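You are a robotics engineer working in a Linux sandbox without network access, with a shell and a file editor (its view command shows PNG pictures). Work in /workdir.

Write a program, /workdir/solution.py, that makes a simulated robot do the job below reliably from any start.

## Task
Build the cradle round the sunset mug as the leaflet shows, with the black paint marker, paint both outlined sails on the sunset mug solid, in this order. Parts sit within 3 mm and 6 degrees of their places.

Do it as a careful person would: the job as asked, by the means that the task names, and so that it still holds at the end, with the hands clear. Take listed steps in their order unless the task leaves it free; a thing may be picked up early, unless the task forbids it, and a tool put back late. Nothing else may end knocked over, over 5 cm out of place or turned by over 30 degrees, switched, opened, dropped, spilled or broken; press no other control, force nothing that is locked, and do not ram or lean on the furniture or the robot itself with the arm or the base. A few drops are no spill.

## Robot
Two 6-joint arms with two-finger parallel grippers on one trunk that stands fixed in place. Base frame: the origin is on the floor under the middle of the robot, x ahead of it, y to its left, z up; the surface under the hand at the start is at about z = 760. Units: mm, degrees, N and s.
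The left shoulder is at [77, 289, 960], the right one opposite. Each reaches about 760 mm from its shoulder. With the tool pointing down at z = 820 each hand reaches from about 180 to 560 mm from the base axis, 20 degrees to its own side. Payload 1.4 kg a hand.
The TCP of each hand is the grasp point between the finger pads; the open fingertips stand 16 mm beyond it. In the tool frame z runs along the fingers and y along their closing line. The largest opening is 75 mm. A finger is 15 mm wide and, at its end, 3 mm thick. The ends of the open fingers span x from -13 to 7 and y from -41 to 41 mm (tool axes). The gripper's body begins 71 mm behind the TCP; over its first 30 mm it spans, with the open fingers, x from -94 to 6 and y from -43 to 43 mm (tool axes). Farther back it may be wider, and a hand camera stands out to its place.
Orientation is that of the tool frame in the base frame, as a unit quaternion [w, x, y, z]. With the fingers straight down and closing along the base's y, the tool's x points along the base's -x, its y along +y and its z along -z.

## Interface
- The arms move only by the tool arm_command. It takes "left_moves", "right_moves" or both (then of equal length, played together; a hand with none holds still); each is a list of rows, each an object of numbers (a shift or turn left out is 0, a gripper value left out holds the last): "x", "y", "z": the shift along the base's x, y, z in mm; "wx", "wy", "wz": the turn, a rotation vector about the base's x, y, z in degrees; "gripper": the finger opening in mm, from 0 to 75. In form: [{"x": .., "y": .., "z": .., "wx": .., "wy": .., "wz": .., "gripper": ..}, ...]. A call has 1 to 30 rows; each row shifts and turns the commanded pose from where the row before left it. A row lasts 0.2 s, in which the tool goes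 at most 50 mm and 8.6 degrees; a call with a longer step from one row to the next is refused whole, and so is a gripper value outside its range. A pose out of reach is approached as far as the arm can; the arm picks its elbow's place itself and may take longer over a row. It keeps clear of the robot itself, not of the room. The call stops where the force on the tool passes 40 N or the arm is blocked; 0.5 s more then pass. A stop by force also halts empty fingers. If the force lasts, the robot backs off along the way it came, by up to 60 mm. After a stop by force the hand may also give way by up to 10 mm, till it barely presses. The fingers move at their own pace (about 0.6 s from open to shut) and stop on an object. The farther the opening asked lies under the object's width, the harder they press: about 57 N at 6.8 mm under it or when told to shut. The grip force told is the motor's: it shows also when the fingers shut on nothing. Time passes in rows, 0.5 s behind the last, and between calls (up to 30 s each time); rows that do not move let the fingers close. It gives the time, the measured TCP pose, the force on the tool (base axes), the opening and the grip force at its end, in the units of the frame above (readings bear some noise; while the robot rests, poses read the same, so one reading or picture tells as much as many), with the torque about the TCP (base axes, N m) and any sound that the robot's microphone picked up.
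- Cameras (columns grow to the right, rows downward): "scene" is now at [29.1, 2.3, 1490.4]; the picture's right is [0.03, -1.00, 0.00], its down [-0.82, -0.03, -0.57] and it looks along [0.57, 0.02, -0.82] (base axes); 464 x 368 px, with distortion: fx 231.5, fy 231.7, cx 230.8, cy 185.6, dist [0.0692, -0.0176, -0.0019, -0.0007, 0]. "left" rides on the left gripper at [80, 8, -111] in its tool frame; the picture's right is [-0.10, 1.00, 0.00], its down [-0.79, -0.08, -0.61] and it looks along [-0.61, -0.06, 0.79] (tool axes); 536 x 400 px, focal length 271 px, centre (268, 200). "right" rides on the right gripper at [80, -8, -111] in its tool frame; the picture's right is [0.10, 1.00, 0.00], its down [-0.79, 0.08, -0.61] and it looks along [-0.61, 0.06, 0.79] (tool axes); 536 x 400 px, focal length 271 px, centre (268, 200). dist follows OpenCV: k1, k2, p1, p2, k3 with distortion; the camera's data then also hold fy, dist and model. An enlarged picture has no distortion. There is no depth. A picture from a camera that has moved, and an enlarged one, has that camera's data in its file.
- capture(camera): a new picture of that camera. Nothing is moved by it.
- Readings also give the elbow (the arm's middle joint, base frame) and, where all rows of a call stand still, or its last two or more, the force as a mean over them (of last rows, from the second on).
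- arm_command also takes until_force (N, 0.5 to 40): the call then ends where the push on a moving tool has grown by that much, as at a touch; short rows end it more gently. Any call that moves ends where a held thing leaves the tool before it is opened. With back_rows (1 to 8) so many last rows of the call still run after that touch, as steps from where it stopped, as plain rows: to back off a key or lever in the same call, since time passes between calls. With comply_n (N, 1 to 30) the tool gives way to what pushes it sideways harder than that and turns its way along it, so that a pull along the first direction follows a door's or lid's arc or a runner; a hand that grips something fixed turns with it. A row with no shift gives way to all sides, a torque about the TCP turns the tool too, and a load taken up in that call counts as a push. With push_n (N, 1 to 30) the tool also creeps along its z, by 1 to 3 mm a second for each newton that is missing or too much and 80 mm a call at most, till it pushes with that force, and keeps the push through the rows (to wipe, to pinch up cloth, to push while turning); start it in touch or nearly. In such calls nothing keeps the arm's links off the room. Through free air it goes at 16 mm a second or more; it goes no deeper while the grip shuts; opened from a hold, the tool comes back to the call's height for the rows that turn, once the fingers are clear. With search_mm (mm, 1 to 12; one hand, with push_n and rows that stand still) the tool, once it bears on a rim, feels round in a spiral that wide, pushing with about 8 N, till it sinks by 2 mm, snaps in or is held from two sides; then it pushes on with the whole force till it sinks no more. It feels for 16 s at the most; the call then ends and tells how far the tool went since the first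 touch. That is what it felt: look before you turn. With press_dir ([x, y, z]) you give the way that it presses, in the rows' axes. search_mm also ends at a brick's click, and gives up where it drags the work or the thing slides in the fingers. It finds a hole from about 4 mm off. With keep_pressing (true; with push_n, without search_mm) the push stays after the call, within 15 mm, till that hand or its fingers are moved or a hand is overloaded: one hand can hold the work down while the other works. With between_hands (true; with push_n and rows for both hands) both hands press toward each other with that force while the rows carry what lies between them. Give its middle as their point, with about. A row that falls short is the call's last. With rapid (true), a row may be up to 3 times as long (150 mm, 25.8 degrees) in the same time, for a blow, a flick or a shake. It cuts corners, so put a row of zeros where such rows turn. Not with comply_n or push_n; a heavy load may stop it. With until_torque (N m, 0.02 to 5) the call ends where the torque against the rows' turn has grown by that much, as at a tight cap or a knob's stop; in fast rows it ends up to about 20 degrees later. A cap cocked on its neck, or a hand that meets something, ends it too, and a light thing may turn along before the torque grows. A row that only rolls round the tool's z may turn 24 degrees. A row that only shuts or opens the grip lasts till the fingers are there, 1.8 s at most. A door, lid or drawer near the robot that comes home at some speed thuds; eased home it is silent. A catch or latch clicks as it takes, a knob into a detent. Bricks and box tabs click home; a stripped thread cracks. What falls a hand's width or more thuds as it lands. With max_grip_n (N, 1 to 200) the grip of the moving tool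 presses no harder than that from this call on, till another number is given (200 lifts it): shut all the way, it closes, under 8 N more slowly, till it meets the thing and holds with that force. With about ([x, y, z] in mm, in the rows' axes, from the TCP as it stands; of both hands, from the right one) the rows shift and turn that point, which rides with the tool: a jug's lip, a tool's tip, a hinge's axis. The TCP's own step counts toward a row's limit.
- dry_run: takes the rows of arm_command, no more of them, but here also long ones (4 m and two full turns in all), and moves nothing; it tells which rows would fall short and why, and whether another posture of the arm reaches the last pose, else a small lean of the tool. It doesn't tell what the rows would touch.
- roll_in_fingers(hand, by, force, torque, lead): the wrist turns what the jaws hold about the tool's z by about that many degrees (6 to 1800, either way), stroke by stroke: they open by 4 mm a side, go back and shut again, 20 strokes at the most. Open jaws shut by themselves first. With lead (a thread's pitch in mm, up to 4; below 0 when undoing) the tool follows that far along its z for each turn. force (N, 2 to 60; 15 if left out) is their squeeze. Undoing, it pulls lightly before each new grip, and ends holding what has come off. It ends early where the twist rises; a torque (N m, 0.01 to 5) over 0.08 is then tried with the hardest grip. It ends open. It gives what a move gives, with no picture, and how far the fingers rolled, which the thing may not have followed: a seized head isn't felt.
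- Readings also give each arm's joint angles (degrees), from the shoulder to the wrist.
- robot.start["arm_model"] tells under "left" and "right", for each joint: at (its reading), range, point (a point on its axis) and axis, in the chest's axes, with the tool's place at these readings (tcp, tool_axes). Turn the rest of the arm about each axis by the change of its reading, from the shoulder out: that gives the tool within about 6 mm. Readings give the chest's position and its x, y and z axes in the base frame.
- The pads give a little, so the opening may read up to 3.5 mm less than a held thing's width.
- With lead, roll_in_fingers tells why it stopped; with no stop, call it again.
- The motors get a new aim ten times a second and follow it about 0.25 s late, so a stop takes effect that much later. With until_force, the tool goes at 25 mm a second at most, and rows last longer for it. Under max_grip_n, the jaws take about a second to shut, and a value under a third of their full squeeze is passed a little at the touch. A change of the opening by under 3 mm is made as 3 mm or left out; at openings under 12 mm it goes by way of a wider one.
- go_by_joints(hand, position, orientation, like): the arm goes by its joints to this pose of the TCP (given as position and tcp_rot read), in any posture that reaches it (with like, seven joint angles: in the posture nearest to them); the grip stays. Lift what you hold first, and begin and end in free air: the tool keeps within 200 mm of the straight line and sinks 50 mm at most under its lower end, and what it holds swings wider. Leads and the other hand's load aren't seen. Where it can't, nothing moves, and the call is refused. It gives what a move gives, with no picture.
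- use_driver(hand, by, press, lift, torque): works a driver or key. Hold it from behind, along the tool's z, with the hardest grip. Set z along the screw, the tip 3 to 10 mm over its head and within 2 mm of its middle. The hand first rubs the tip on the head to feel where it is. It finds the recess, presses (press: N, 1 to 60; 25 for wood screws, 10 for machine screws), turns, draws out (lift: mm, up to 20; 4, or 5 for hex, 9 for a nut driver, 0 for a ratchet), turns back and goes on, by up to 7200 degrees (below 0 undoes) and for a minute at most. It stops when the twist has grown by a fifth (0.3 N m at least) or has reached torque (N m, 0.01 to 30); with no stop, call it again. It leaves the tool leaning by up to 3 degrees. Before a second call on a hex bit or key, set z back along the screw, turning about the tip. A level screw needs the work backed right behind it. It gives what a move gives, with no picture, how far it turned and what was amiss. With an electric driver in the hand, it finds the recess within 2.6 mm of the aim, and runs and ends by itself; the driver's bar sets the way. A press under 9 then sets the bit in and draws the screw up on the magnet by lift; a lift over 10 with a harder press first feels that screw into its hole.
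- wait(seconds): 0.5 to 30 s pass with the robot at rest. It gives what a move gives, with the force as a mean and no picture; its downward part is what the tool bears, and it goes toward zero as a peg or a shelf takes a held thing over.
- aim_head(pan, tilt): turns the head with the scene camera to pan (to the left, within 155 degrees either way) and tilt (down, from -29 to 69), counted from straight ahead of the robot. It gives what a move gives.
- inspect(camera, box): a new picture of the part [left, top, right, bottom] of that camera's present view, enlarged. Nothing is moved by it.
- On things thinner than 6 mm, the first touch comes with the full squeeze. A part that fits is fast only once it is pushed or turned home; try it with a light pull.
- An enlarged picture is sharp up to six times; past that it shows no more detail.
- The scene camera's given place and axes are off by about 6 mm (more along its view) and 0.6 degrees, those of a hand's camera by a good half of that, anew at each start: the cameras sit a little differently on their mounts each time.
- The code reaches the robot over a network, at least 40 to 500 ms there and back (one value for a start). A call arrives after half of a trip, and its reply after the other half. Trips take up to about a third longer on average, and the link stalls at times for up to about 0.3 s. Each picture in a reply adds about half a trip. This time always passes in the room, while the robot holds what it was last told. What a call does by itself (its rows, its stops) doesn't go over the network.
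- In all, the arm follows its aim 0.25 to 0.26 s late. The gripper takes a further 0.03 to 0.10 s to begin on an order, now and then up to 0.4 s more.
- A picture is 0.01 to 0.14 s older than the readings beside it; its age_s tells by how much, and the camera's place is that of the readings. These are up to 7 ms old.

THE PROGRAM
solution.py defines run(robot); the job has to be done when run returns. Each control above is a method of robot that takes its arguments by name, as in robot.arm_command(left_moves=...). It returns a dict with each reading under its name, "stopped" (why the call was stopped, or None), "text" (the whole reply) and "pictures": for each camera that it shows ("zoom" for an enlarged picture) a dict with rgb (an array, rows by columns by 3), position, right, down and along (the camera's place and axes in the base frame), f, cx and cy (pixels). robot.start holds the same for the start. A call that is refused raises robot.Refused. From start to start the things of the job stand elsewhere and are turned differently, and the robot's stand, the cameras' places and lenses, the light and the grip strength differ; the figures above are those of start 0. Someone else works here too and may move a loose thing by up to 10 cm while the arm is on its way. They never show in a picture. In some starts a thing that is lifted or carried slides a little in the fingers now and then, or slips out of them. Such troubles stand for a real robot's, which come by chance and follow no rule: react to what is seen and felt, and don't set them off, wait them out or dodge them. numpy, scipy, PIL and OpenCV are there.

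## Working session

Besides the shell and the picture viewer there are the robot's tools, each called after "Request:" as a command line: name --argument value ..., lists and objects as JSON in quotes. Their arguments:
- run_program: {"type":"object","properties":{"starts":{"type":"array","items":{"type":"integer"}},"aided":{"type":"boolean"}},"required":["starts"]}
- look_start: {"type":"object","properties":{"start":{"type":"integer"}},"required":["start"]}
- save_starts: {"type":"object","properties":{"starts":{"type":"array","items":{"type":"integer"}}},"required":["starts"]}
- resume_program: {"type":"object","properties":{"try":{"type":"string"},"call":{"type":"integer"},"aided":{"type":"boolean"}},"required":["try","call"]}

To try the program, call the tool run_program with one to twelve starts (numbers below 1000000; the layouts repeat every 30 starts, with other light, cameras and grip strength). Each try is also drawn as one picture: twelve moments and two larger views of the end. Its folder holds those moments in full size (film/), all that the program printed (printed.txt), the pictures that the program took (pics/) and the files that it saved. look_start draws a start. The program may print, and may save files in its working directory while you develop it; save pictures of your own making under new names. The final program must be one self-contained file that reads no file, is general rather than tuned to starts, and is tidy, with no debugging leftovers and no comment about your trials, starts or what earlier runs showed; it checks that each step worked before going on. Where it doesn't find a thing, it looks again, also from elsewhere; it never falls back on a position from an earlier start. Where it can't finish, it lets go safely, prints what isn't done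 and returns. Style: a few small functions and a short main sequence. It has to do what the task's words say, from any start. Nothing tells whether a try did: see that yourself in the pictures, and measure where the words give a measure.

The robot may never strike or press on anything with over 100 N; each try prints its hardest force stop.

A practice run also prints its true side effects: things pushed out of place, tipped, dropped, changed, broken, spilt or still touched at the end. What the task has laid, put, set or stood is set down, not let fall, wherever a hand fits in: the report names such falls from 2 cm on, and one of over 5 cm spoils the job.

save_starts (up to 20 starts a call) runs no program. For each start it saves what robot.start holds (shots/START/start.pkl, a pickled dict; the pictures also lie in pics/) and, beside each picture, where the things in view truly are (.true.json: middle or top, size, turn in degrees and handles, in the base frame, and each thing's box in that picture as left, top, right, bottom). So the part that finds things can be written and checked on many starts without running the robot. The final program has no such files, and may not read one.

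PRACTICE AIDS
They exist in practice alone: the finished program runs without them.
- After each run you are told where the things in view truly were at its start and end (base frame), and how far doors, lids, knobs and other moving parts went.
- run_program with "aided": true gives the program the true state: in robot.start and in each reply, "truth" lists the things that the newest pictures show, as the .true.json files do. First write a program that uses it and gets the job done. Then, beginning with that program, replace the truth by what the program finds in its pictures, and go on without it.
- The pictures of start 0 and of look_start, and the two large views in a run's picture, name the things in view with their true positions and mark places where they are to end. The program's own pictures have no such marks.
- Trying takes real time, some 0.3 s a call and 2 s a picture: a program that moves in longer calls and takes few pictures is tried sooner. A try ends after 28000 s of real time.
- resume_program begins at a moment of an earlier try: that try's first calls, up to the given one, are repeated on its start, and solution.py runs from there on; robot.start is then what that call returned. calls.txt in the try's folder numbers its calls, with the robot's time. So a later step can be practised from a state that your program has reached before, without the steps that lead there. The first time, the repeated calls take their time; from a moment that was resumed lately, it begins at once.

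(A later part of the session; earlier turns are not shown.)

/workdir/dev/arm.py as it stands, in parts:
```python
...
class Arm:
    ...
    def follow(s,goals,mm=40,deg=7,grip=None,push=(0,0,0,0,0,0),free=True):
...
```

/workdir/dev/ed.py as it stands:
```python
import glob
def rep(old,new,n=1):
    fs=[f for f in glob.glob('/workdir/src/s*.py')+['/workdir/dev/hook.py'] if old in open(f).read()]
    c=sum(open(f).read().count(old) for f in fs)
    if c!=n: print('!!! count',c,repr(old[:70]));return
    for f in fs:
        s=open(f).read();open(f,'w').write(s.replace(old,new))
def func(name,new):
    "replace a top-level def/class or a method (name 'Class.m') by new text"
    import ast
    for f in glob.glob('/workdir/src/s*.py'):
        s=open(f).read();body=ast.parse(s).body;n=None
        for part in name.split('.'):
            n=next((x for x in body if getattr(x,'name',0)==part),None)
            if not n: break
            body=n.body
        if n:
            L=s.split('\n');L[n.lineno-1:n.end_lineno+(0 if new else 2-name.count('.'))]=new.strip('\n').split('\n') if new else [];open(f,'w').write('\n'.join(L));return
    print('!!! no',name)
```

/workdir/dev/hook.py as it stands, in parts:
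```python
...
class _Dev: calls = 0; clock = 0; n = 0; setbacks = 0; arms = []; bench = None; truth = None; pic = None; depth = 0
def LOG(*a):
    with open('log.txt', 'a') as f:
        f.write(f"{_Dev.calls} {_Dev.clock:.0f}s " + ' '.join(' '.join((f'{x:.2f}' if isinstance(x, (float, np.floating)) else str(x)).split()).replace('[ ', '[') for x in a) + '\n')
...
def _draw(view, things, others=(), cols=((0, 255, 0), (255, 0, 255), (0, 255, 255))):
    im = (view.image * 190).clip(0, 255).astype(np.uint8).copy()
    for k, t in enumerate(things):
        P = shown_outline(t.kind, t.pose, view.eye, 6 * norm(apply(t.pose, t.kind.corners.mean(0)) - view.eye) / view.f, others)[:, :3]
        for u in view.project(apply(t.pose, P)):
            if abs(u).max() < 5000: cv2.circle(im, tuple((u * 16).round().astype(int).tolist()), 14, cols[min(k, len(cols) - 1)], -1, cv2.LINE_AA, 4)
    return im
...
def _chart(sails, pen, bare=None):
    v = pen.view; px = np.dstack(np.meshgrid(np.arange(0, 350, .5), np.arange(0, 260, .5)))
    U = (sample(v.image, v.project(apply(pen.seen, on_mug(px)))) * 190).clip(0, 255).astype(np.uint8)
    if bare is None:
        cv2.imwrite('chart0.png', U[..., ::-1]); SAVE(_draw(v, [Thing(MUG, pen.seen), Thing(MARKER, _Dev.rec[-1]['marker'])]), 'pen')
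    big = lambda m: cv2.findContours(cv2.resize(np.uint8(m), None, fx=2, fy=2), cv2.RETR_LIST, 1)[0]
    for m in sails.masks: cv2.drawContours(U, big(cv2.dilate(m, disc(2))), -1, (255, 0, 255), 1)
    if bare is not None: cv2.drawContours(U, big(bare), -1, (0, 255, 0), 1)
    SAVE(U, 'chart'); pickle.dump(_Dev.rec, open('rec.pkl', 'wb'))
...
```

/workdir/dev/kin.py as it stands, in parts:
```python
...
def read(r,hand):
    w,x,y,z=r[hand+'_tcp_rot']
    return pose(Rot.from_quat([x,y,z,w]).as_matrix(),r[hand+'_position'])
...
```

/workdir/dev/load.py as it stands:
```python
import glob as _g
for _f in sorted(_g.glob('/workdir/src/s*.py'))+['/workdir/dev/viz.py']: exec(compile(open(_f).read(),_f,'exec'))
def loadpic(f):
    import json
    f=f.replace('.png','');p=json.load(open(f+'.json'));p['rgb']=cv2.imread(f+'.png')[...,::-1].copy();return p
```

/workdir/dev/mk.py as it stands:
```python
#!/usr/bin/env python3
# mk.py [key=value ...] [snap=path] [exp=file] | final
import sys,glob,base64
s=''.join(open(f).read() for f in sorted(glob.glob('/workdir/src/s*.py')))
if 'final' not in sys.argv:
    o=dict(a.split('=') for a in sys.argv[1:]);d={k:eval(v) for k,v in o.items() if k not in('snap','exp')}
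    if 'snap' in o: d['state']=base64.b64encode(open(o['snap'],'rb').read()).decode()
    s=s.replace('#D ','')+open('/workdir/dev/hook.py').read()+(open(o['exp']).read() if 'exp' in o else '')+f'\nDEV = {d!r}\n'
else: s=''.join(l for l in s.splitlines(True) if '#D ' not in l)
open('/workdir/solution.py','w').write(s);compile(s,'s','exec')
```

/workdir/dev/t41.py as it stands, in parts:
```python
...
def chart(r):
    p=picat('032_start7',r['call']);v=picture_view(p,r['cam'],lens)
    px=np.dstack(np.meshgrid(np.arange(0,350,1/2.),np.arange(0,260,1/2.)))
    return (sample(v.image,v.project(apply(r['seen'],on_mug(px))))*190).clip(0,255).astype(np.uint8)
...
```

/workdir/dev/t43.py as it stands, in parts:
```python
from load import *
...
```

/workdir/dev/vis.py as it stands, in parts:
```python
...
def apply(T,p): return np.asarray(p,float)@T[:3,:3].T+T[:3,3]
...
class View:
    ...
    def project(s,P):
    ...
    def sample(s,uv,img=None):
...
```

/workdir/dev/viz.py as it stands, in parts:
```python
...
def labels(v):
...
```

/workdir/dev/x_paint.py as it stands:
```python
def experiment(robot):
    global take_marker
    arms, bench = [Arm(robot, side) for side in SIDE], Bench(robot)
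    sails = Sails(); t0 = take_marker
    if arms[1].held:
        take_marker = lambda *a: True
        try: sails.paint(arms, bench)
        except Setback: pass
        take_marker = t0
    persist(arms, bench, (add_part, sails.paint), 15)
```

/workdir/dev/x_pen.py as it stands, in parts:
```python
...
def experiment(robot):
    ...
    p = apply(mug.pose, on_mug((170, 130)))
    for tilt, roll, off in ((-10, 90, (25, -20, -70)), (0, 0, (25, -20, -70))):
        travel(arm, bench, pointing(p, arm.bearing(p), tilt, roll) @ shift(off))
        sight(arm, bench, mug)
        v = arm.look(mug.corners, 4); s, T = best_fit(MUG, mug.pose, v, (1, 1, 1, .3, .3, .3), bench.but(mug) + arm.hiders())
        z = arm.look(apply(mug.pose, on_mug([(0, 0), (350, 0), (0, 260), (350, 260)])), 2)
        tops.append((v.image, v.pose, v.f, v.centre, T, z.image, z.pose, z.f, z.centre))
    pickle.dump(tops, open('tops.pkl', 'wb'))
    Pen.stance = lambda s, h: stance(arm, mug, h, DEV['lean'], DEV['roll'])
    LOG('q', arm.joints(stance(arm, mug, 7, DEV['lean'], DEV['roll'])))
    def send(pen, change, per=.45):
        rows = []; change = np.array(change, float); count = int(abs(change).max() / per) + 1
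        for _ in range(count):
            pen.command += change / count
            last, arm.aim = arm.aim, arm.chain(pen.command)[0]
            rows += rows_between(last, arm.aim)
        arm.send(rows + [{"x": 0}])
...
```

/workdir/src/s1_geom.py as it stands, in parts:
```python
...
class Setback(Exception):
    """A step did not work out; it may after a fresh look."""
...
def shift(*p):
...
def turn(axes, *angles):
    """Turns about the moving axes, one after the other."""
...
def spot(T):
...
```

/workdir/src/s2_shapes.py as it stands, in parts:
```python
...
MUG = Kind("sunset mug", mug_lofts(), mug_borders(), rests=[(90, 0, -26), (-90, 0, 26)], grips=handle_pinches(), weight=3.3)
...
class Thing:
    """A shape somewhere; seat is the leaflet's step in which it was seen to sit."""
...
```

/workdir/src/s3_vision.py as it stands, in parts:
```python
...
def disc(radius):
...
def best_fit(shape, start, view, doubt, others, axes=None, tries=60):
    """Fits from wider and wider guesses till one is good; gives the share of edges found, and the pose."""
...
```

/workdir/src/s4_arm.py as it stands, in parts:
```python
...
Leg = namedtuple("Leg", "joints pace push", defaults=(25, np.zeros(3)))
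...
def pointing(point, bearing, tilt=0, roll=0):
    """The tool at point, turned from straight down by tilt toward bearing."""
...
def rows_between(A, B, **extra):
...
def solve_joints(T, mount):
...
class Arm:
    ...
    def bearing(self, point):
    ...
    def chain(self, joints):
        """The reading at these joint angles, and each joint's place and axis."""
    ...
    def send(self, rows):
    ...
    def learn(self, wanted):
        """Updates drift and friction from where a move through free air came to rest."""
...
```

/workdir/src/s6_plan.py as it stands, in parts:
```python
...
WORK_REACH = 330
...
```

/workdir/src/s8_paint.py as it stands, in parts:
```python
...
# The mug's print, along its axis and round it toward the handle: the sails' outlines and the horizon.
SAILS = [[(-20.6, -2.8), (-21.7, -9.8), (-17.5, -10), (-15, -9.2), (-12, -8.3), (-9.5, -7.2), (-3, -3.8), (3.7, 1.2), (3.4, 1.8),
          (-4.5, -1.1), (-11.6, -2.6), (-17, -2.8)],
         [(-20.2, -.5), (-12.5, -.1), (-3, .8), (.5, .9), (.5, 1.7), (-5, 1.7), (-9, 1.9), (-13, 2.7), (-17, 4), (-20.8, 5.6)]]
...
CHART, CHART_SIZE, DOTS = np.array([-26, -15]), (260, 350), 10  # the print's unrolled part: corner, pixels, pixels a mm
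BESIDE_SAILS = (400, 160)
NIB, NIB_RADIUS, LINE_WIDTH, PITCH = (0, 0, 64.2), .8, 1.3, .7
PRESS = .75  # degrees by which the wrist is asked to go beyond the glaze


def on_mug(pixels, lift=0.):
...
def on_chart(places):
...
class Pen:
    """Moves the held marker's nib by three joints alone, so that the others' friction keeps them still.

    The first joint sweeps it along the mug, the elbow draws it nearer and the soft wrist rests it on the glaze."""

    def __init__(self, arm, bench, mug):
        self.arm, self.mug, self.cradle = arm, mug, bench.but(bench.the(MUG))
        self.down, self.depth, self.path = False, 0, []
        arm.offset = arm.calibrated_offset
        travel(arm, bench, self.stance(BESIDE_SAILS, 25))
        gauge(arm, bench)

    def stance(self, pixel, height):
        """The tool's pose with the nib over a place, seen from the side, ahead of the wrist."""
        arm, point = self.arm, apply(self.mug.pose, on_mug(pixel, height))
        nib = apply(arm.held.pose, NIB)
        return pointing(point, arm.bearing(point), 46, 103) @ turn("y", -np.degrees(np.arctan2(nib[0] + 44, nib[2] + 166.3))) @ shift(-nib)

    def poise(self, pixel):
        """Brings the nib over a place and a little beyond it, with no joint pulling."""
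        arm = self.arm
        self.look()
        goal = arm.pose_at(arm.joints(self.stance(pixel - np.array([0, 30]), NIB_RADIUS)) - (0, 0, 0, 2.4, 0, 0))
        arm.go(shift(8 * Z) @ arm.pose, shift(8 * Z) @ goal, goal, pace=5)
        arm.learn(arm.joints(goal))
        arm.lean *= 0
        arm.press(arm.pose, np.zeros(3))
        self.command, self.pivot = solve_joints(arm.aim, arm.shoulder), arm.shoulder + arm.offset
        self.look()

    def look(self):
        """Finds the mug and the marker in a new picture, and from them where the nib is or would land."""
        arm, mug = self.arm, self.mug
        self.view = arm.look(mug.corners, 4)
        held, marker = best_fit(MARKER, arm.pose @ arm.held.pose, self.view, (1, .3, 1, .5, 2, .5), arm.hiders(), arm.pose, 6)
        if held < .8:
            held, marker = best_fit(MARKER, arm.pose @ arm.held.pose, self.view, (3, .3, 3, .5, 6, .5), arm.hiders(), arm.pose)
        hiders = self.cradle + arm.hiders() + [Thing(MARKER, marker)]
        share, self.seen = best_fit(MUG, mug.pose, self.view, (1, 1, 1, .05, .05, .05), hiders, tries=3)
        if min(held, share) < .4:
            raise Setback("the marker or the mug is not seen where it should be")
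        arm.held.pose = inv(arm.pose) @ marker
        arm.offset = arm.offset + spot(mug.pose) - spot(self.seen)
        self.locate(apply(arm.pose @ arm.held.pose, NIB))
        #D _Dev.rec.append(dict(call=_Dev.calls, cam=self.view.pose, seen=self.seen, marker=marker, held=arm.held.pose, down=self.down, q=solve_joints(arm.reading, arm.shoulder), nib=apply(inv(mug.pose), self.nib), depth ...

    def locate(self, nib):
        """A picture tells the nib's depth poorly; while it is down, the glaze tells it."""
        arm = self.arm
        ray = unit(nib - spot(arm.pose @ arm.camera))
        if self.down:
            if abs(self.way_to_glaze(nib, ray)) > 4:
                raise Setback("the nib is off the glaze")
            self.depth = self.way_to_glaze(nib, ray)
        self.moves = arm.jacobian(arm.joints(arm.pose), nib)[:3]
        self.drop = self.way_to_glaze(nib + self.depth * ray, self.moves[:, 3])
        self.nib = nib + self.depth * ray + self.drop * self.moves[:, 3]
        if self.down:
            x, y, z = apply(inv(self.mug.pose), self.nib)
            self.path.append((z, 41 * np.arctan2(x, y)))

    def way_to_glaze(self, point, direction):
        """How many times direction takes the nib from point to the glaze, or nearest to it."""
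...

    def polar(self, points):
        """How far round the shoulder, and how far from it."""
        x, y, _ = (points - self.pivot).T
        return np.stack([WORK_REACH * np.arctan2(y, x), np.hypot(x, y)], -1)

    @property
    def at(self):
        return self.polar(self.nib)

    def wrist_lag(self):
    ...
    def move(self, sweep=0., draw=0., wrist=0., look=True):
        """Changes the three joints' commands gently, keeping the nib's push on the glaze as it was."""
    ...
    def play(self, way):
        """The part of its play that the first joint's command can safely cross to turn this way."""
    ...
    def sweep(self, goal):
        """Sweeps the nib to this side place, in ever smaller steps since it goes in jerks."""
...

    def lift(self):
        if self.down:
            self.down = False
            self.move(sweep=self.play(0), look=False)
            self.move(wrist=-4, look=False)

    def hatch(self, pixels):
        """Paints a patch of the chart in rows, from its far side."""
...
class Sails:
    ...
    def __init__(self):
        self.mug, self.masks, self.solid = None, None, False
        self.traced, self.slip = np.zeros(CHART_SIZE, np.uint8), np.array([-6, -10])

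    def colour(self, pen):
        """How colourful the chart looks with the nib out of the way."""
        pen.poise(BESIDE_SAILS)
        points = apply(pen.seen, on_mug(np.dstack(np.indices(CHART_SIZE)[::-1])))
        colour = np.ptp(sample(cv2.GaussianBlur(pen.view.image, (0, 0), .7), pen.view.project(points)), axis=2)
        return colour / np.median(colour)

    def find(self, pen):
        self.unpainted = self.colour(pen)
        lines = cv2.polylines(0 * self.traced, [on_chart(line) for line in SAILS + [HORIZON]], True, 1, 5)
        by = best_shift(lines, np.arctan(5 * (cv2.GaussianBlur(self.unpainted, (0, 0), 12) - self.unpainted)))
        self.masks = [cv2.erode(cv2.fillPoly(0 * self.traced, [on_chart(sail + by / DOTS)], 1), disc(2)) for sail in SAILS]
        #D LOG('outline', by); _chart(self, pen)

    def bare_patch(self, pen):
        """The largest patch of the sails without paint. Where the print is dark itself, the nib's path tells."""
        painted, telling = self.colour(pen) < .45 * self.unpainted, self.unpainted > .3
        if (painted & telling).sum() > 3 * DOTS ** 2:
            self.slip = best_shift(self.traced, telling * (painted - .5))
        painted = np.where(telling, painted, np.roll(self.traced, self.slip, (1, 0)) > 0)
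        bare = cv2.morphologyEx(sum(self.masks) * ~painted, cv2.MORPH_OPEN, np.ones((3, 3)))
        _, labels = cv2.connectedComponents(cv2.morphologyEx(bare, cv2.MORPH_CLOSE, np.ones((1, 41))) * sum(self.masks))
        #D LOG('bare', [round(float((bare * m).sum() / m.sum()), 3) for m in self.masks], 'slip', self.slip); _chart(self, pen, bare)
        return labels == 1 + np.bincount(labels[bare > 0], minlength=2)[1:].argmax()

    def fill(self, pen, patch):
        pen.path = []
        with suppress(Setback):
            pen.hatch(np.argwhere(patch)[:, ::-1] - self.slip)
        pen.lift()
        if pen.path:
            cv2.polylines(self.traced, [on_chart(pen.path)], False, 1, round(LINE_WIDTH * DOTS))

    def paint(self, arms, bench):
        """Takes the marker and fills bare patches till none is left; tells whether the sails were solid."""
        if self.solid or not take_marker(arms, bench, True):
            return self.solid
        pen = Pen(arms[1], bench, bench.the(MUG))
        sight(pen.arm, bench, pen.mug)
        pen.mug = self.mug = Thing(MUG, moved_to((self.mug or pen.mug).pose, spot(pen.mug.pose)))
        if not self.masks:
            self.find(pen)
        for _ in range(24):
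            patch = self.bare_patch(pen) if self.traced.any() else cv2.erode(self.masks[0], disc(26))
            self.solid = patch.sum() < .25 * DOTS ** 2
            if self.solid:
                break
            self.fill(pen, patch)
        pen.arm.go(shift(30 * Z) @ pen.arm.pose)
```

```bash
cd /workdir/dev; python3 - <<'E'
from ed import *
rep("""BESIDE_SAILS = (400, 160)
NIB, NIB_RADIUS, LINE_WIDTH, PITCH = (0, 0, 64.2), .8, 1.3, .7
PRESS = .75  # degrees by which the wrist is asked to go beyond the glaze
""","""MIDDLE = (180, 130)
NIB, NIB_RADIUS, LINE_WIDTH, PITCH = (0, 0, 64.2), .8, 1.4, .8
SWEEP, DIP, SWING = np.eye(6)[[0, 3, 4]]  # the joints that paint
PRESS = .5  # degrees by which the wrist is asked to dip beyond the glaze
""")
rep("The first joint sweeps it along the mug, the elbow draws it nearer and the soft wrist rests it on the glaze.","The first joint sweeps it along the mug. The soft wrist rests it on the glaze and swings it from row to row.")
rep("self.stance(BESIDE_SAILS, 25)","self.stance(MIDDLE, 25)")
func('Pen.stance','''    def stance(self, pixel, height):
        """The tool's pose with the nib over a place, seen from the side, ahead of the wrist and a little beside it."""
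        arm, point = self.arm, apply(self.mug.pose, on_mug(pixel, height))
        nib = apply(arm.held.pose, NIB)
        aside = turn("y", -8.5 - np.degrees(np.arctan2(nib[0] + 44, nib[2] + 166.3))) @ shift(-nib)
        return pointing(point, arm.bearing(point), 38, 95) @ aside
''')
func('Pen.poise','''    def poise(self, pixel):
        """Brings the nib high over a place, and eases the joints so that none is about to slip."""
        arm = self.arm
        self.look()
        joints = arm.joints(self.stance(pixel, NIB_RADIUS)) - 4.5 * DIP
        arm.follow(Leg(joints - 1.5, 6), Leg(joints, 3))
        #D LOG('  poise', arm.joints(arm.pose) - joints, 'fr', arm.friction, 'drift', arm.drift)
        arm.learn(joints)
        arm.lean *= 0
        self.command, self.pivot = solve_joints(arm.aim, arm.shoulder), arm.shoulder + arm.offset
        self.move(np.full(6, -.35))
''')
rep("self.view = arm.look(mug.corners, 4)","view = arm.look(mug.corners, 4)")
rep("arm.pose @ arm.held.pose, self.view,","arm.pose @ arm.held.pose, view,",2)
rep("share, self.seen = best_fit(MUG, mug.pose, self.view,","share, seen = best_fit(MUG, mug.pose, view,")
rep("spot(mug.pose) - spot(self.seen)","spot(mug.pose) - spot(seen)")
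rep("#D _Dev.rec.append(dict(call=_Dev.calls, cam=self.view.pose, seen=self.seen,","#D _Dev.view = view; _Dev.rec.append(dict(call=_Dev.calls, cam=view.pose, seen=seen, command=solve_joints(arm.aim, arm.shoulder),")
func('Pen.polar','''    def polar(self, points):
        """How far round the shoulder, and how far from it."""
        x, y, _ = (points - self.pivot).T
        return np.stack([WORK_REACH * np.arctan2(y, x), np.hypot(x, y)], -1)

    def places(self, pixels):
        return self.polar(apply(self.mug.pose, on_mug(pixels, NIB_RADIUS)))
''')
func('Pen.move','''    def move(self, change, look=True):
        """Changes the joints' commands gently, keeping the nib's push on the glaze as it was."""
        arm, rows = self.arm, []
        if self.down:
            change = change + (self.landing_lag + PRESS - self.wrist_lag()) * DIP
        count = int(abs(change).max() / .35) + 1
        for _ in range(count):
            self.command += change / count
            last, arm.aim = arm.aim, arm.chain(self.command)[0]
            rows += rows_between(last, arm.aim)
        arm.send(rows + [{"x": 0}])
        if look:
            self.look()
''')
func('Pen.sweep','''    def sweep(self, goal, way):
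        """Sweeps the nib this way as far as goal, in ever smaller steps since it goes in jerks."""
        for _ in range(20):
            left = way * (goal - self.at[0])
            if left < .7:
                break
            self.move((self.play(way) + way * np.degrees(max(left - 2, .6) / WORK_REACH)) * SWEEP)
''')
func('Pen.draw','''    def swing(self, outward):
        """Takes the nib about so much farther from the shoulder, and some times as far to the right."""
        moved = self.nib + self.moves @ SWING
        gain = self.polar(moved + self.way_to_glaze(moved, self.moves @ DIP) * self.moves @ DIP)[1] - self.at[1]
        self.move(np.clip(outward / min(gain, -.5), -3, 3) * SWING)
''')
func('Pen.lower','''    def land(self, pixel):
        self.poise(pixel)
        goal = self.places(pixel)
        self.move((self.drop - 1.6) * DIP)
        for _ in range(8):
            if abs(goal[1] - self.at[1]) > .5:
                self.swing(.8 * (goal[1] - self.at[1]))
        self.sweep(goal[0], np.sign(goal[0] - self.at[0]))
        if norm(goal - self.at) > 2:
            raise Setback("the nib would land in the wrong place")
        self.move((self.drop - .3) * DIP)
        self.landing_lag, self.down = self.wrist_lag(), True
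        self.move(self.drop * DIP)
        #D LOG('  landed', self.at - goal, 'depth', self.depth, 'lag', self.landing_lag)
''')
func('Pen.lift','''    def lift(self):
        if self.down:
            self.down = False
            self.move(self.play(0) * SWEEP, look=False)
        self.move(-4.5 * DIP, look=False)
''')
func('Pen.hatch','''    def hatch(self, area, patch, way):
        """Paints rows across an area, from where the nib is to the far (1) or near (-1) side of a patch."""
        for _ in range(30):
            for side in (-way, way):
                row = area[abs(area[:, 1] - self.at[1]) < .2, 0]
                if len(row):
                    self.sweep(side * (side * row).max(), side)
            left = (way * (patch[:, 1] - self.at[1])).max()
            if left < .3:
                break
            self.swing(way * min(PITCH, left))
''')
rep("self.moves[:, 3]","self.moves @ DIP",2)
func('Sails.colour','''    def colour(self, pen):
        """How colourful the chart looks with the nib out of the way."""
        pen.poise(MIDDLE)
        points = apply(pen.mug.pose, on_mug(np.dstack(np.indices(CHART_SIZE)[::-1])))
        view = pen.arm.look(np.vstack(points), 1)
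        #D _Dev.zoom = view
        colour = np.ptp(sample(cv2.GaussianBlur(view.image, (0, 0), .7), view.project(points)), axis=2)
        return colour / np.median(colour)
''')
rep("[on_chart(sail + by / DOTS)], 1), disc(2))","[on_chart(sail + by / DOTS)], 1), disc(3))")
rep("return labels == 1 + np.bincount(labels[bare > 0], minlength=2)[1:].argmax()","return bare * (labels == 1 + np.bincount(labels[bare > 0], minlength=2)[1:].argmax())")
func('Sails.fill','''    def fill(self, pen, patch):
        """Lands the nib well inside the patch's sail, and works from there."""
        sail = max(self.masks, key=lambda mask: (mask * patch).sum())
        area, patch = (np.argwhere(mask)[:, ::-1] - self.slip for mask in (sail, patch))
        inland = cv2.distanceTransform(sail, cv2.DIST_L2, 5)[sail > 0]
        start = area[np.argmax(inland.clip(0, 22) - .05 * norm(area - patch.mean(0), axis=1))]
        area = area[(area[:, 0] > min(start[0], patch[:, 0].min()) - 8) & (area[:, 0] < max(start[0], patch[:, 0].max()) + 8)]
        pen.path = []
        with suppress(Setback):
            pen.land(start)
            for way in (1, -1):
                pen.hatch(pen.places(area), pen.places(patch), way)
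        pen.lift()
        if pen.path:
            cv2.polylines(self.traced, [on_chart(pen.path)], False, 1, round(LINE_WIDTH * DOTS))
''')
rep("""        for _ in range(24):
            patch = self.bare_patch(pen) if self.traced.any() else cv2.erode(self.masks[0], disc(26))
            self.solid = patch.sum() < .25 * DOTS ** 2
""","""        for count in range(14):
            patch = self.bare_patch(pen) if self.traced.any() else cv2.erode(self.masks[0], disc(26))
            self.solid = patch.sum() < (.2 + .1 * count) * DOTS ** 2
""")
s=open('hook.py').read()
s=s.replace("v = pen.view; px =","v = _Dev.zoom; px =").replace("apply(pen.seen, on_mug(px))","apply(pen.mug.pose, on_mug(px))").replace("_draw(v, [Thing(MUG, pen.seen),","_draw(_Dev.view, [Thing(MUG, _Dev.rec[-1]['seen']),").replace("cv2.dilate(m, disc(2))","cv2.dilate(m, disc(3))")
open('hook.py','w').write(s)
E
grep -n "def swing" -B2 ../src/s8_paint.py; python3 mk.py snap=../runs/035_start19/snap0483.pkl exp=x_paint.py setbacks=5 until=2500
```

```text
137-            self.move((self.play(way) + way * np.degrees(max(left - 2, .6) / WORK_REACH)) * SWEEP)
138-
139:    def swing(self, outward):
```

Request:
resume_program --try "035_start19" --call 483

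```text
start 19: the program ran to its end; ended at 2501 s after 1186 calls; force stops 0; side effects: none; picture: runs/036_start19/film.png
truly, at the start (base frame, mm): vee block middle [415.0, 131.0, 792.0], turned -94.0 degrees; vee block middle [466.0, 128.0, 792.0], turned -94.0 degrees; stop peg middle [436.0, 52.0, 802.0], turned -94.0 degrees; stop peg middle [433.0, 8.0, 802.0], turned -94.0 degrees; stop peg middle [430.0, -36.0, 802.0], turned -94.0 degrees; hand rest middle [424.0, 227.0, 803.0], turned 82.0 degrees; cork pad middle [381.0, 279.0, 776.0], turned 96.0 degrees; sunset mug middle [590.0, -115.0, 792.0], turned -83.0 degrees; black paint marker middle [445.0, -153.0, 766.0], turned 155.0 degrees; hair dryer middle [553.0, 455.0, 789.0], turned -152.0 degrees; small ware board middle [439.0, 111.0, 770.0], turned -94.0 degrees; cradle base middle [575.0, -305.0, 771.0], turned -90.0 degrees; hair dryer switch middle [598.0, 446.0, 805.0], slid to -0.0 (shut 0.0, open 16.0); cap of the black marker middle [532.0, -460.0, 766.0], turned -53.0 degrees
truly, at the end (base frame, mm): vee block middle [384.0, -252.0, 795.0], turned -177.0 degrees; vee block middle [387.0, -313.0, 795.0], turned 3.0 degrees; stop peg middle [388.0, -339.0, 805.0], turned -121.0 degrees; stop peg middle [383.0, -226.0, 805.0], turned 57.0 degrees; stop peg middle [330.0, -316.0, 805.0], turned -80.0 degrees; hand rest middle [457.0, -292.0, 806.0], turned 3.0 degrees; cork pad middle [458.0, -293.0, 842.0], turned 3.0 degrees; sunset mug middle [364.0, -283.0, 844.0], turned 3.0 degrees; black paint marker middle [353.0, -256.0, 924.0], turned 39.0 degrees; nib of the black marker middle [390.0, -293.0, 886.0], slid to -0.0 (shut 0.0, open 3.0); cradle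 base middle [393.0, -283.0, 771.0], turned 3.0 degrees; cap of the black marker middle [532.0, -460.0, 766.0], turned -53.0 degrees; cap of the grey marker middle [670.0, -457.0, 770.0], turned -50.0 degrees; hair dryer middle [553.0, 455.0, 789.0], turned -152.0 degrees; small ware board middle [440.0, 112.0, 770.0], turned -93.0 degrees; grey paint marker middle [711.0, -422.0, 770.0], turned -50.0 degrees
truly, parts that move: hair dryer switch slides from 0 (shut) to 16 (open) mm: -0 at the start, -0 to -0 on the way, -0 at the end; wheel head turns from 0 (shut) to 360 (open) degrees: -0 at the start, -0 to -0 on the way, -0 at the end; nib of the black marker slides from 0 (shut) to 3 (open) mm: -0 at the start, -0 to -0 on the way, -0 at the end
ABORT time
clock 2501.0 calls 1669
```

```bash
cd /workdir/dev; ./l 036 "outline|bare|SETBACK|landed" 70 | awk '{printf "%s | ", $0}'; echo; ./l 036 poise 130 | sed -n '1p;2p;9p;20p'; python3 t43.py 2 $(ls ../runs/036_start19 | grep chart.jpg | cut -c2-5 | awk 'NR==3||NR==4{print "36/19:" p+0 ":" $1+0} NR==7||NR==14{print "36/19:" $1+0 ":" $1+0} NR>2{p=$1}') && echo ok
```

```text
514 1155s outline [-1 -2] | 540 1189s landed [-1.3 -2 ] depth -0.87 lag 0.69 | 753 1422s bare [0.641, 0.996] slip [-10 -3] | 769 1445s landed [1.6 -0.8] depth -0.85 lag 1.44 | 1322 2087s bare [0.187, 0.984] slip [2 0] | 1346 2120s landed [-0.4 -2.2] depth 0.81 lag 1.66 | 1400 2177s SETBACK the nib is off the glaze | 1407 2191s bare [0.188, 0.984] slip [1 0] | 1435 2229s landed [2.3 2.6] depth -1.33 lag 1.76 | 1552 2364s bare [0.193, 0.366] slip [-4 -1] | 1562 2382s landed [-0.1 -1.5] depth -1.34 lag 2.04 | 
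511 1153s poise [-0.2 0.8 -0.2 0.3 0.3 -0.2] fr [0.4 0.6 0.4 0.3 0.4 0.4] drift [-2.5 -0.2 1.9 0.1 -0.1 0.1]
516 1162s poise [-0.1 -0.1 0.3 0.2 -0 -0.1] fr [0.4 0.6 0.4 0.3 0.3 0.4] drift [-3.3 0.4 2.1 0.1 -0.2 0.1]
1549 2363s poise [-0.8 -0.1 -0.1 0.5 0.5 -0.6] fr [0.4 0.5 0.3 0.1 0.4 0.2] drift [-3.4 -6.2 1.3 0.1 -0.3 0.4]
ok
```

View /workdir/pics/m.png

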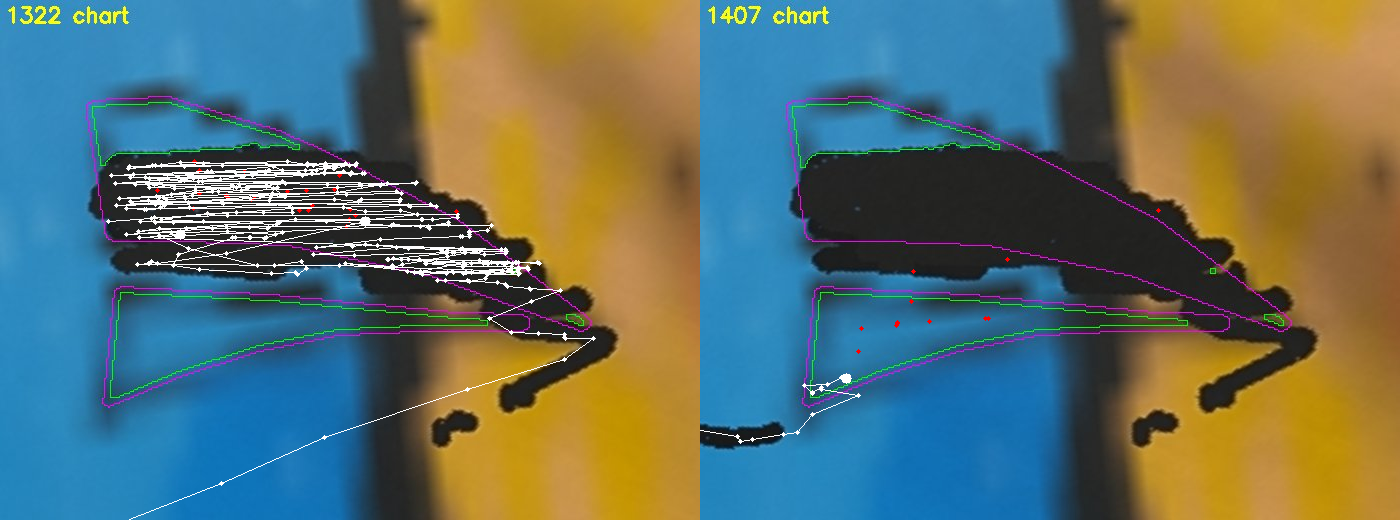

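```bash
cd /workdir/dev; python3 t46.py 36/19:517:620
```

```text
36/19:517:620
518 - -16.0 -6.5 d3.4 | 0.0 0.0 0.0 0.0 0.0 0.0 | -0.0 -0.8 0.1 0.1 0.2 -0.0
520 - -16.3 -6.9 d2.6 | -0.0 0.2 0.1 0.5 -0.1 -0.0 | -0.0 -1.0 0.0 1.4 0.2 -0.0
522 - -13.8 -6.4 d2.0 | 0.1 0.2 0.1 1.3 0.5 0.0 | -0.1 -1.1 0.0 0.6 1.0 -0.1
524 - -9.3 -5.5 d2.3 | 0.0 0.2 -0.0 1.4 1.8 -0.0 | -0.1 -1.1 0.1 0.5 0.6 -0.0
526 - -11.6 -5.4 d2.3 | -0.6 0.2 0.1 1.1 1.7 0.4 | -0.5 -1.0 -0.0 0.8 0.7 -0.4
528 - -13.3 -5.2 d2.2 | -0.9 0.2 -0.1 1.4 1.8 0.4 | -0.6 -1.0 0.1 0.5 0.6 -0.4
530 - -13.4 -5.0 d2.3 | -0.9 0.2 -0.1 1.4 1.8 0.4 | -0.7 -1.0 0.1 0.5 0.6 -0.4
532 - -14.6 -5.1 d2.2 | -1.1 0.2 0.1 1.3 1.8 0.4 | -0.6 -1.0 0.0 0.6 0.6 -0.4
534 - -14.7 -5.2 d2.2 | -1.2 0.2 0.0 1.4 1.8 0.3 | -0.6 -1.0 0.0 0.5 0.5 -0.4
536 - -16.0 -5.3 d2.3 | -1.5 0.3 -0.1 1.5 2.0 -0.0 | -0.4 -1.2 0.2 0.4 0.4 -0.0
538 - -16.3 -4.6 d0.8 | -1.4 0.2 -0.1 3.2 1.8 0.0 | -0.5 -1.0 0.2 0.7 0.6 -0.1
540 D -17.0 -3.3 d-0.9 | -1.5 0.2 0.0 4.0 1.8 0.0 | -0.4 -1.0 0.0 1.1 0.6 -0.1
542 D -17.0 -3.3 d-0.9 | -1.5 0.2 0.0 4.0 1.8 0.0 | -0.5 -1.0 0.0 1.2 0.6 -0.1
544 D -17.2 -3.2 d-0.4 | -1.6 0.1 0.1 4.0 1.9 0.4 | -0.5 -0.9 -0.0 1.3 0.5 -0.4
546 D -17.1 -3.3 d-0.2 | -1.5 0.1 0.0 4.0 1.8 0.4 | -0.7 -0.9 0.0 1.1 0.6 -0.4
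548 D -18.0 -3.2 d-0.5 | -1.7 0.2 -0.0 4.1 1.8 0.3 | -0.6 -1.0 0.1 1.1 0.6 -0.3
550 D -16.6 -2.6 d-0.6 | -1.2 -0.0 0.1 4.2 2.0 0.3 | 0.2 -0.8 0.0 1.1 0.4 -0.4
552 D -13.1 -1.7 d-0.7 | -0.7 0.0 -0.1 4.7 2.0 -0.2 | 0.3 -0.8 0.1 0.7 0.4 0.1
554 D -12.3 -1.7 d-0.7 | -0.5 0.1 -0.1 4.8 2.0 -0.2 | 0.3 -0.9 0.2 1.1 0.4 0.2
556 D -10.9 -1.9 d-0.5 | -0.4 0.1 -0.1 4.9 2.1 -0.2 | 0.2 -0.9 0.2 1.1 0.3 0.2
558 D -10.7 -1.6 d-1.0 | -0.3 0.1 -0.1 4.9 2.0 -0.4 | 0.1 -0.9 0.2 1.1 -0.1 0.3
560 D -11.1 -1.3 d-1.0 | -0.3 0.1 -0.2 5.0 1.8 -0.3 | 0.1 -0.9 0.3 1.1 -0.6 0.3
562 D -11.2 -1.4 d-0.6 | -0.3 0.0 -0.2 5.0 1.6 -0.3 | 0.1 -0.8 0.2 1.3 -0.9 0.2
564 D -12.4 -1.3 d-0.9 | -0.4 -0.0 -0.1 5.0 1.5 -0.4 | 0.2 -0.8 0.2 1.2 -1.4 0.3
566 D -16.0 -1.5 d-0.9 | -0.1 -0.1 -0.2 4.9 0.4 -0.1 | -0.1 -0.7 0.3 1.3 -0.9 0.0
568 D -17.3 -1.7 d-1.1 | -0.1 -0.1 -0.2 4.9 0.1 -0.2 | -0.0 -0.7 0.3 1.2 -1.2 0.1
570 D -17.1 -2.3 d-1.2 | 0.4 -0.2 -0.1 4.6 -0.6 -0.1 | 0.1 -0.6 0.2 1.5 -0.5 0.1
572 D -14.2 -3.1 d-1.0 | 1.2 -0.2 -0.1 4.3 -1.1 0.1 | -0.1 -0.6 0.2 1.5 -0.0 -0.1
574 D -14.4 -3.1 d-1.0 | 1.2 -0.1 -0.2 4.4 -1.0 0.0 | 0.1 -0.7 0.3 1.1 -0.1 -0.0
576 D -13.5 -3.1 d-1.3 | 1.5 -0.2 -0.2 4.3 -1.1 0.2 | -0.1 -0.6 0.2 1.3 0.0 -0.3
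578 D -13.5 -3.1 d-1.2 | 1.5 -0.2 -0.2 4.3 -1.1 0.2 | 0.0 -0.6 0.2 1.2 0.0 -0.3
580 D -12.7 -3.1 d-1.3 | 1.6 -0.1 -0.2 4.3 -1.2 0.1 | -0.0 -0.7 0.2 1.2 0.1 -0.1
582 D -12.8 -3.1 d-1.3 | 1.6 -0.1 -0.2 4.3 -1.2 0.1 | 0.1 -0.7 0.2 1.2 0.1 -0.1
584 D -11.9 -3.4 d-1.2 | 1.9 -0.2 -0.2 4.3 -1.4 0.1 | -0.1 -0.7 0.3 1.2 0.3 -0.2
586 D -12.2 -3.3 d-1.3 | 1.8 -0.1 -0.2 4.4 -1.4 0.0 | -0.0 -0.7 0.3 1.1 -0.5 -0.1
588 D -14.6 -3.4 d-1.1 | 1.0 -0.0 -0.3 4.6 -1.4 -0.3 | -0.5 -0.8 0.4 1.0 -0.5 0.3
590 D -17.4 -3.4 d-1.2 | 0.6 -0.1 -0.2 4.4 -1.5 -0.1 | -0.4 -0.7 0.3 1.4 -0.4 0.0
592 D -19.7 -3.3 d-1.1 | 0.2 -0.2 -0.1 4.4 -1.5 -0.1 | -0.2 -0.6 0.2 1.2 -0.4 0.1
594 D -15.4 -3.6 d-1.2 | 1.3 -0.1 -0.3 4.6 -1.6 -0.4 | 0.4 -0.7 0.4 1.0 -0.3 0.3
596 D -13.5 -3.6 d-1.2 | 2.0 -0.2 -0.2 4.3 -1.9 0.1 | 0.1 -0.7 0.3 1.5 0.1 -0.1
598 D -12.6 -3.6 d-1.3 | 2.2 -0.1 -0.2 4.2 -2.0 -0.0 | -0.1 -0.7 0.2 1.3 0.1 -0.0
600 D -12.6 -3.6 d-1.3 | 2.2 -0.1 -0.2 4.2 -2.0 -0.0 | 0.0 -0.7 0.2 1.2 0.1 -0.0
602 D -12.0 -3.9 d-1.3 | 2.4 -0.1 -0.3 4.3 -2.1 0.1 | -0.1 -0.7 0.4 1.0 0.2 -0.2
604 D -12.2 -3.8 d-1.5 | 2.3 -0.2 -0.2 4.3 -2.1 -0.1 | 0.0 -0.7 0.3 1.2 -0.6 0.1
606 D -15.8 -3.9 d-1.2 | 1.5 -0.3 -0.1 4.1 -2.3 -0.1 | -0.5 -0.6 0.2 1.4 -0.4 0.0
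608 D -17.9 -4.0 d-1.2 | 1.1 -0.1 -0.2 4.1 -2.2 -0.2 | -0.2 -0.7 0.2 1.2 -0.4 0.2
610 D -15.6 -4.3 d-1.2 | 1.9 -0.0 -0.3 4.3 -2.4 -0.2 | 0.3 -0.8 0.4 1.0 -0.3 0.2
612 D -14.2 -4.4 d-1.3 | 2.3 -0.2 -0.1 4.1 -2.5 -0.1 | 0.4 -0.7 0.2 1.4 -0.2 0.1
614 D -12.8 -4.4 d-1.3 | 2.5 -0.1 -0.2 4.1 -2.5 -0.1 | 0.2 -0.7 0.3 1.2 -0.2 0.0
616 D -12.8 -4.4 d-1.3 | 2.5 -0.1 -0.2 4.1 -2.5 -0.1 | 0.3 -0.7 0.3 1.2 -0.2 0.0
618 D -11.4 -4.4 d-1.5 | 2.9 -0.1 -0.2 4.0 -2.5 0.0 | 0.0 -0.7 0.3 1.3 -0.2 -0.1
620 D -11.5 -4.7 d-1.2 | 2.9 -0.1 -0.1 3.9 -2.8 -0.0 | 0.0 -0.7 0.2 1.3 -0.8 -0.0
```

```bash
cd /workdir/dev; python3 - <<'E'
from load import *
im=cv2.resize(cv2.imread('../runs/036_start19/chart0.png'),None,fx=1.6,fy=1.6,interpolation=cv2.INTER_CUBIC)
for s in SAILS:
    for p in s: cv2.circle(im,tuple(np.int32((np.array(p)+(-.1,-.2)-CHART)*32).tolist()),3,(255,0,255),-1)
cv2.imwrite('../pics/m.png',im[80:760])
E
```

```text
(no output)
```

View /workdir/pics/m.png

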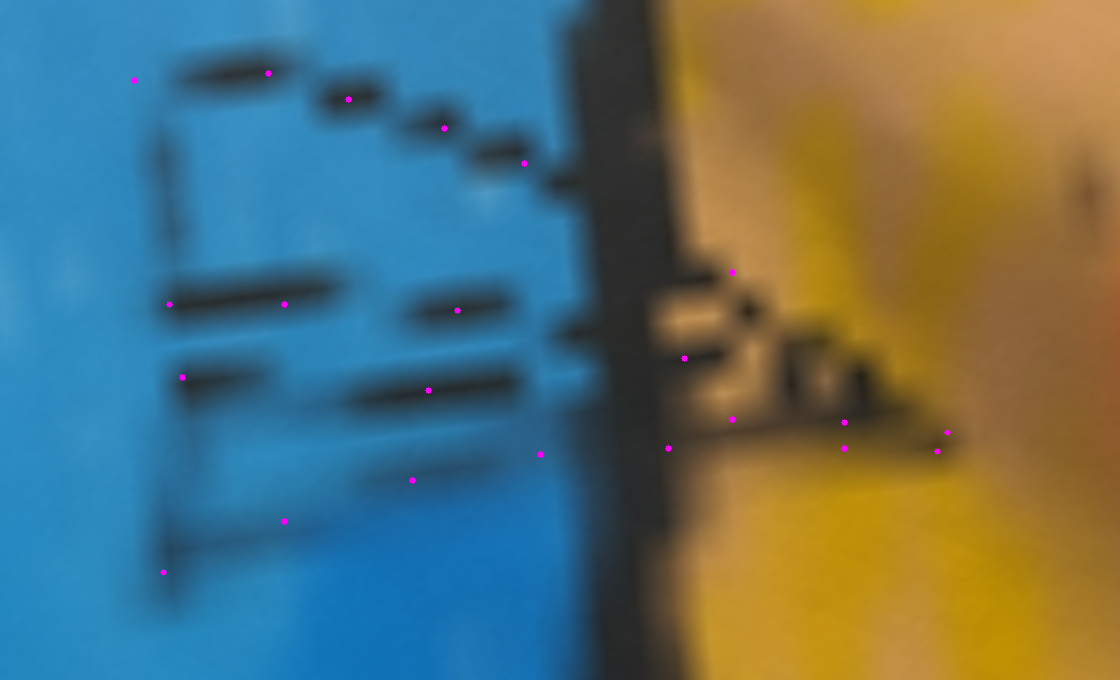

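```bash
cd /workdir/dev; sed -i 's/for lean,roll,sw in .*/for lean,roll,sw in [(38,95,-8.5),(38,90,-13),(42,90,-13),(46,90,-13),(42,80,13),(38,80,13)]:/' t47.py; python3 t47.py | head -6; python3 t46.py 36/19:757:775 36/19:1554:1570
```

```text
start1 38 95 -8.5 q [ -12.  -20.  142.   28.   37. -106.] radial [ 0.   5.7  4.   0.  -0.9  0.1] side [ 5.9  4.  -0.4] el marker 38 cam 36
start1 38 90 -13 q [ -17.  -18.  142.   29.   45. -106.] radial [ 0.   5.8  4.1  0.  -1.4  0.2] side [ 5.9  4.1 -0.4] el marker 41 cam 30
start1 42 90 -13 q [ -18.  -21.  147.   23.   46. -106.] radial [ 0.   4.9  3.2  0.  -1.3  0.2] side [ 5.9  4.1 -0.4] el marker 38 cam 28
start1 46 90 -13 q [ -19.  -24.  151.   17.   48. -106.] radial [ 0.   4.2  2.5  0.  -1.2  0.2] side [ 5.9  4.1 -0.4] el marker 34 cam 26
start1 42 80 13 q [ 11. -23. 149.   9.   1. -70.] radial [0.  4.6 2.9 0.  1.2 0.1] side [5.9 4.  0.6] el marker 33 cam 36
start1 38 80 13 q [ 11. -20. 144.  15.   2. -70.] radial [0.  5.4 3.7 0.  1.3 0.1] side [5.9 4.1 0.6] el marker 35 cam 40
36/19:757:775
757 - -10.7 -5.5 d3.4 | 0.0 0.0 0.0 0.0 0.0 0.0 | -0.4 -0.8 -0.1 0.3 0.4 -0.3
759 - -11.0 -4.5 d2.3 | 0.1 -0.2 0.1 1.3 -0.1 0.2 | -0.5 -0.6 -0.2 0.8 0.5 -0.5
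761 - -10.6 -4.5 d2.3 | 0.3 -0.1 0.0 1.4 -0.1 0.3 | -0.3 -0.7 -0.1 0.8 0.5 -0.6
763 - -10.4 -4.7 d2.3 | 0.3 -0.1 0.0 1.4 -0.1 0.3 | -0.2 -0.7 -0.1 0.8 0.5 -0.6
765 - -8.5 -4.5 d2.3 | 0.7 -0.1 -0.0 1.4 -0.2 0.4 | -0.5 -0.7 -0.0 0.8 0.6 -0.7
767 - -8.2 -4.2 d1.0 | 0.6 -0.2 0.0 2.7 -0.2 0.3 | -0.5 -0.6 -0.1 1.4 0.6 -0.7
769 D -7.7 -3.9 d-0.8 | 0.5 -0.2 0.0 3.9 -0.1 0.2 | -0.4 -0.6 -0.1 1.8 0.5 -0.5
771 D -14.7 -2.3 d-0.9 | -1.1 -0.2 -0.2 4.6 0.1 0.1 | -1.0 -0.5 0.1 1.2 0.3 -0.4
773 D -18.1 -1.8 d-0.9 | -1.7 -0.4 -0.0 4.5 0.2 0.3 | -0.9 -0.4 -0.1 2.0 0.2 -0.6
775 D -18.4 -1.9 d-1.0 | -1.9 -0.2 -0.2 4.7 0.3 0.0 | -0.8 -0.6 0.1 1.7 0.1 -0.4
36/19:1554:1570
```

```bash
cd /workdir/dev; python3 - <<'E'
from ed import *
rep("(-21.7, -9.8)","(-21.3, -9.8)")
rep("PRESS = .5  # degrees by which the wrist is asked to dip beyond the glaze","""PRESS = .9  # degrees by which the wrist is asked to dip beyond the glaze
BRACE = np.array([0, .22, .25, 0, 0, 0])  # what shoulder and elbow give under that push""")
rep('turn("y", -8.5 - np','turn("y", 13 - np')
rep("arm.bearing(point), 38, 95)","arm.bearing(point), 40, 81)")
rep("np.array([-6, -10])","np.array([-4, -5])")
rep("self.landing_lag + PRESS","self.free_lag + PRESS")
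rep("""        self.move(np.full(6, -.35))
""","""        self.move(np.full(6, -.35))
        self.free_lag = self.wrist_lag()
""")
func('Pen.sweep','''    def sweep(self, area, way):
        """Sweeps the nib this way to the end of its row in an area, in ever smaller steps since it goes in jerks."""
        for _ in range(20):
            off = abs(area[:, 1] - self.at[1])
            left = (way * (area[off < off.min() + .3, 0] - self.at[0])).max()
            if left < .7 or off.min() > .7 and norm(area - self.at, axis=1).min() < off.min() + .5:
                break
            self.move((self.play(way) + way * np.degrees(np.clip(left - 2, .6, len(self.path) + 2) / WORK_REACH)) * SWEEP)
''')
func('Pen.swing','''    def swing(self, outward):
        """Takes the nib about so much farther from the shoulder, and some times as far to the left."""
        moved = self.nib + self.moves @ SWING
        gain = self.polar(moved + self.way_to_glaze(moved, self.moves @ DIP) * self.moves @ DIP)[1] - self.at[1]
        if gain < .3:
            raise Setback("the wrist cannot swing the nib that far")
        self.move(np.clip(outward / gain, -1.5, 1.5) * SWING)
''')
func('Pen.land','''    def land(self, pixel):
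        self.poise(pixel)
        goal = self.places(pixel)
        self.move((self.drop - 1.4) * DIP)
        for _ in range(8):
            if abs(goal[1] - self.at[1]) > .5:
                self.swing(.8 * (goal[1] - self.at[1]))
        self.sweep(goal + np.outer(np.arange(-3, 4), (0, 1)), np.sign(goal[0] - self.at[0]))
        if norm(goal - self.at) > 2:
            raise Setback("the nib would land in the wrong place")
        self.down = True
        self.move(self.drop * DIP + BRACE)
        #D LOG('  landed', self.at - goal, 'depth', self.depth, 'lag', self.wrist_lag() - self.free_lag)
''')
func('Pen.lift','''    def lift(self):
        if self.down:
            self.down = False
            self.move(self.play(0) * SWEEP, look=False)
        self.move(-4.5 * DIP - BRACE, look=False)
''')
func('Pen.hatch','''    def hatch(self, area, patch, way):
        """Paints rows across an area, from where the nib is to the far (1) or near (-1) side of a patch."""
        for _ in range(30):
            if norm(area - self.at, axis=1).min() > 3:
                raise Setback("the nib has left the sail")
            self.sweep(area, way)
            self.sweep(area, -way)
            left = (way * (patch[:, 1] - self.at[1])).max()
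            if left < .3:
                break
            self.swing(way * min(PITCH, left))
''')
E
cat > pl <<'E'
#!/bin/bash
# paint log + traces: pl run start
d=$(printf ../runs/%03d_start%d $1 $2)
grep -E "outline|bare|SETBACK|landed|Error" $d/log.txt | cut -c1-80 | sed 's/landed //; s/depth /d/; s/bare //' | awk '{printf "%s | ", $0}'; echo
python3 t43.py 2 $(ls $d | grep chart.jpg | cut -c2-5 | awk -v r=$1/$2 'NR>=2&&NR<=4{print r ":" p+0 ":" $1+0} {p=$1} END{print r ":" p+0 ":" p+0}') && echo ok
E
chmod +x pl; python3 mk.py snap=../runs/035_start19/snap0483.pkl exp=x_paint.py setbacks=5 until=2600
```

```text
(no output)
```

Request:
resume_program --try "035_start19" --call 483

```text
start 19: the program ran to its end; ended at 1183 s after 45 calls; force stops 0; side effects: none; picture: runs/037_start19/film.png
truly, at the start (base frame, mm): vee block middle [415.0, 131.0, 792.0], turned -94.0 degrees; vee block middle [466.0, 128.0, 792.0], turned -94.0 degrees; stop peg middle [436.0, 52.0, 802.0], turned -94.0 degrees; stop peg middle [433.0, 8.0, 802.0], turned -94.0 degrees; stop peg middle [430.0, -36.0, 802.0], turned -94.0 degrees; hand rest middle [424.0, 227.0, 803.0], turned 82.0 degrees; cork pad middle [381.0, 279.0, 776.0], turned 96.0 degrees; sunset mug middle [590.0, -115.0, 792.0], turned -83.0 degrees; black paint marker middle [445.0, -153.0, 766.0], turned 155.0 degrees; hair dryer middle [553.0, 455.0, 789.0], turned -152.0 degrees; small ware board middle [439.0, 111.0, 770.0], turned -94.0 degrees; cradle base middle [575.0, -305.0, 771.0], turned -90.0 degrees; hair dryer switch middle [598.0, 446.0, 805.0], slid to -0.0 (shut 0.0, open 16.0); cap of the black marker middle [532.0, -460.0, 766.0], turned -53.0 degrees
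truly, at the end (base frame, mm): vee block middle [385.0, -252.0, 795.0], turned -177.0 degrees; vee block middle [388.0, -313.0, 795.0], turned 3.0 degrees; stop peg middle [383.0, -226.0, 805.0], turned 57.0 degrees; stop peg middle [331.0, -316.0, 805.0], turned -80.0 degrees; hand rest middle [457.0, -292.0, 806.0], turned 3.0 degrees; cork pad middle [458.0, -293.0, 842.0], turned 3.0 degrees; sunset mug middle [365.0, -283.0, 844.0], turned 3.0 degrees; black paint marker middle [398.0, -239.0, 948.0], turned 11.0 degrees; nib of the black marker middle [421.0, -289.0, 915.0], slid to -0.0 (shut 0.0, open 3.0); cradle base middle [393.0, -283.0, 771.0], turned 3.0 degrees; cap of the grey marker middle [670.0, -457.0, 770.0], turned -50.0 degrees; small ware board middle [440.0, 112.0, 770.0], turned -93.0 degrees; grey paint marker middle [711.0, -422.0, 770.0], turned -50.0 degrees; hair dryer middle [553.0, 455.0, 789.0], turned -152.0 degrees; white paint marker middle [713.0, -442.0, 770.0], turned 130.0 degrees; marker tray middle [715.0, -436.0, 767.0], turned -140.0 degrees
truly, parts that move: hair dryer switch slides from 0 (shut) to 16 (open) mm: -0 at the start, -0 to -0 on the way, -0 at the end; nib of the black marker slides from 0 (shut) to 3 (open) mm: -0 at the start, -0 to -0 on the way, -0 at the end
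ABORT setbacks ('the marker or the mug is not seen where it should be',)
clock 1182.1 calls 528
```

```bash
cd /workdir/dev; ./pl 37 19
```

```text
511 1143s outline [2 -2] | 515 1151s SETBACK the marker or the mug is not seen where it should be | 517 1156s SETBACK the marker or the mug is not seen where it should be | 519 1160s SETBACK the marker or the mug is not seen where it should be | 521 1164s SETBACK the marker or the mug is not seen where it should be | 526 1178s SETBACK the marker or the mug is not seen where it should be | 528 1182s SETBACK the marker or the mug is not seen where it should be | 
ok
```

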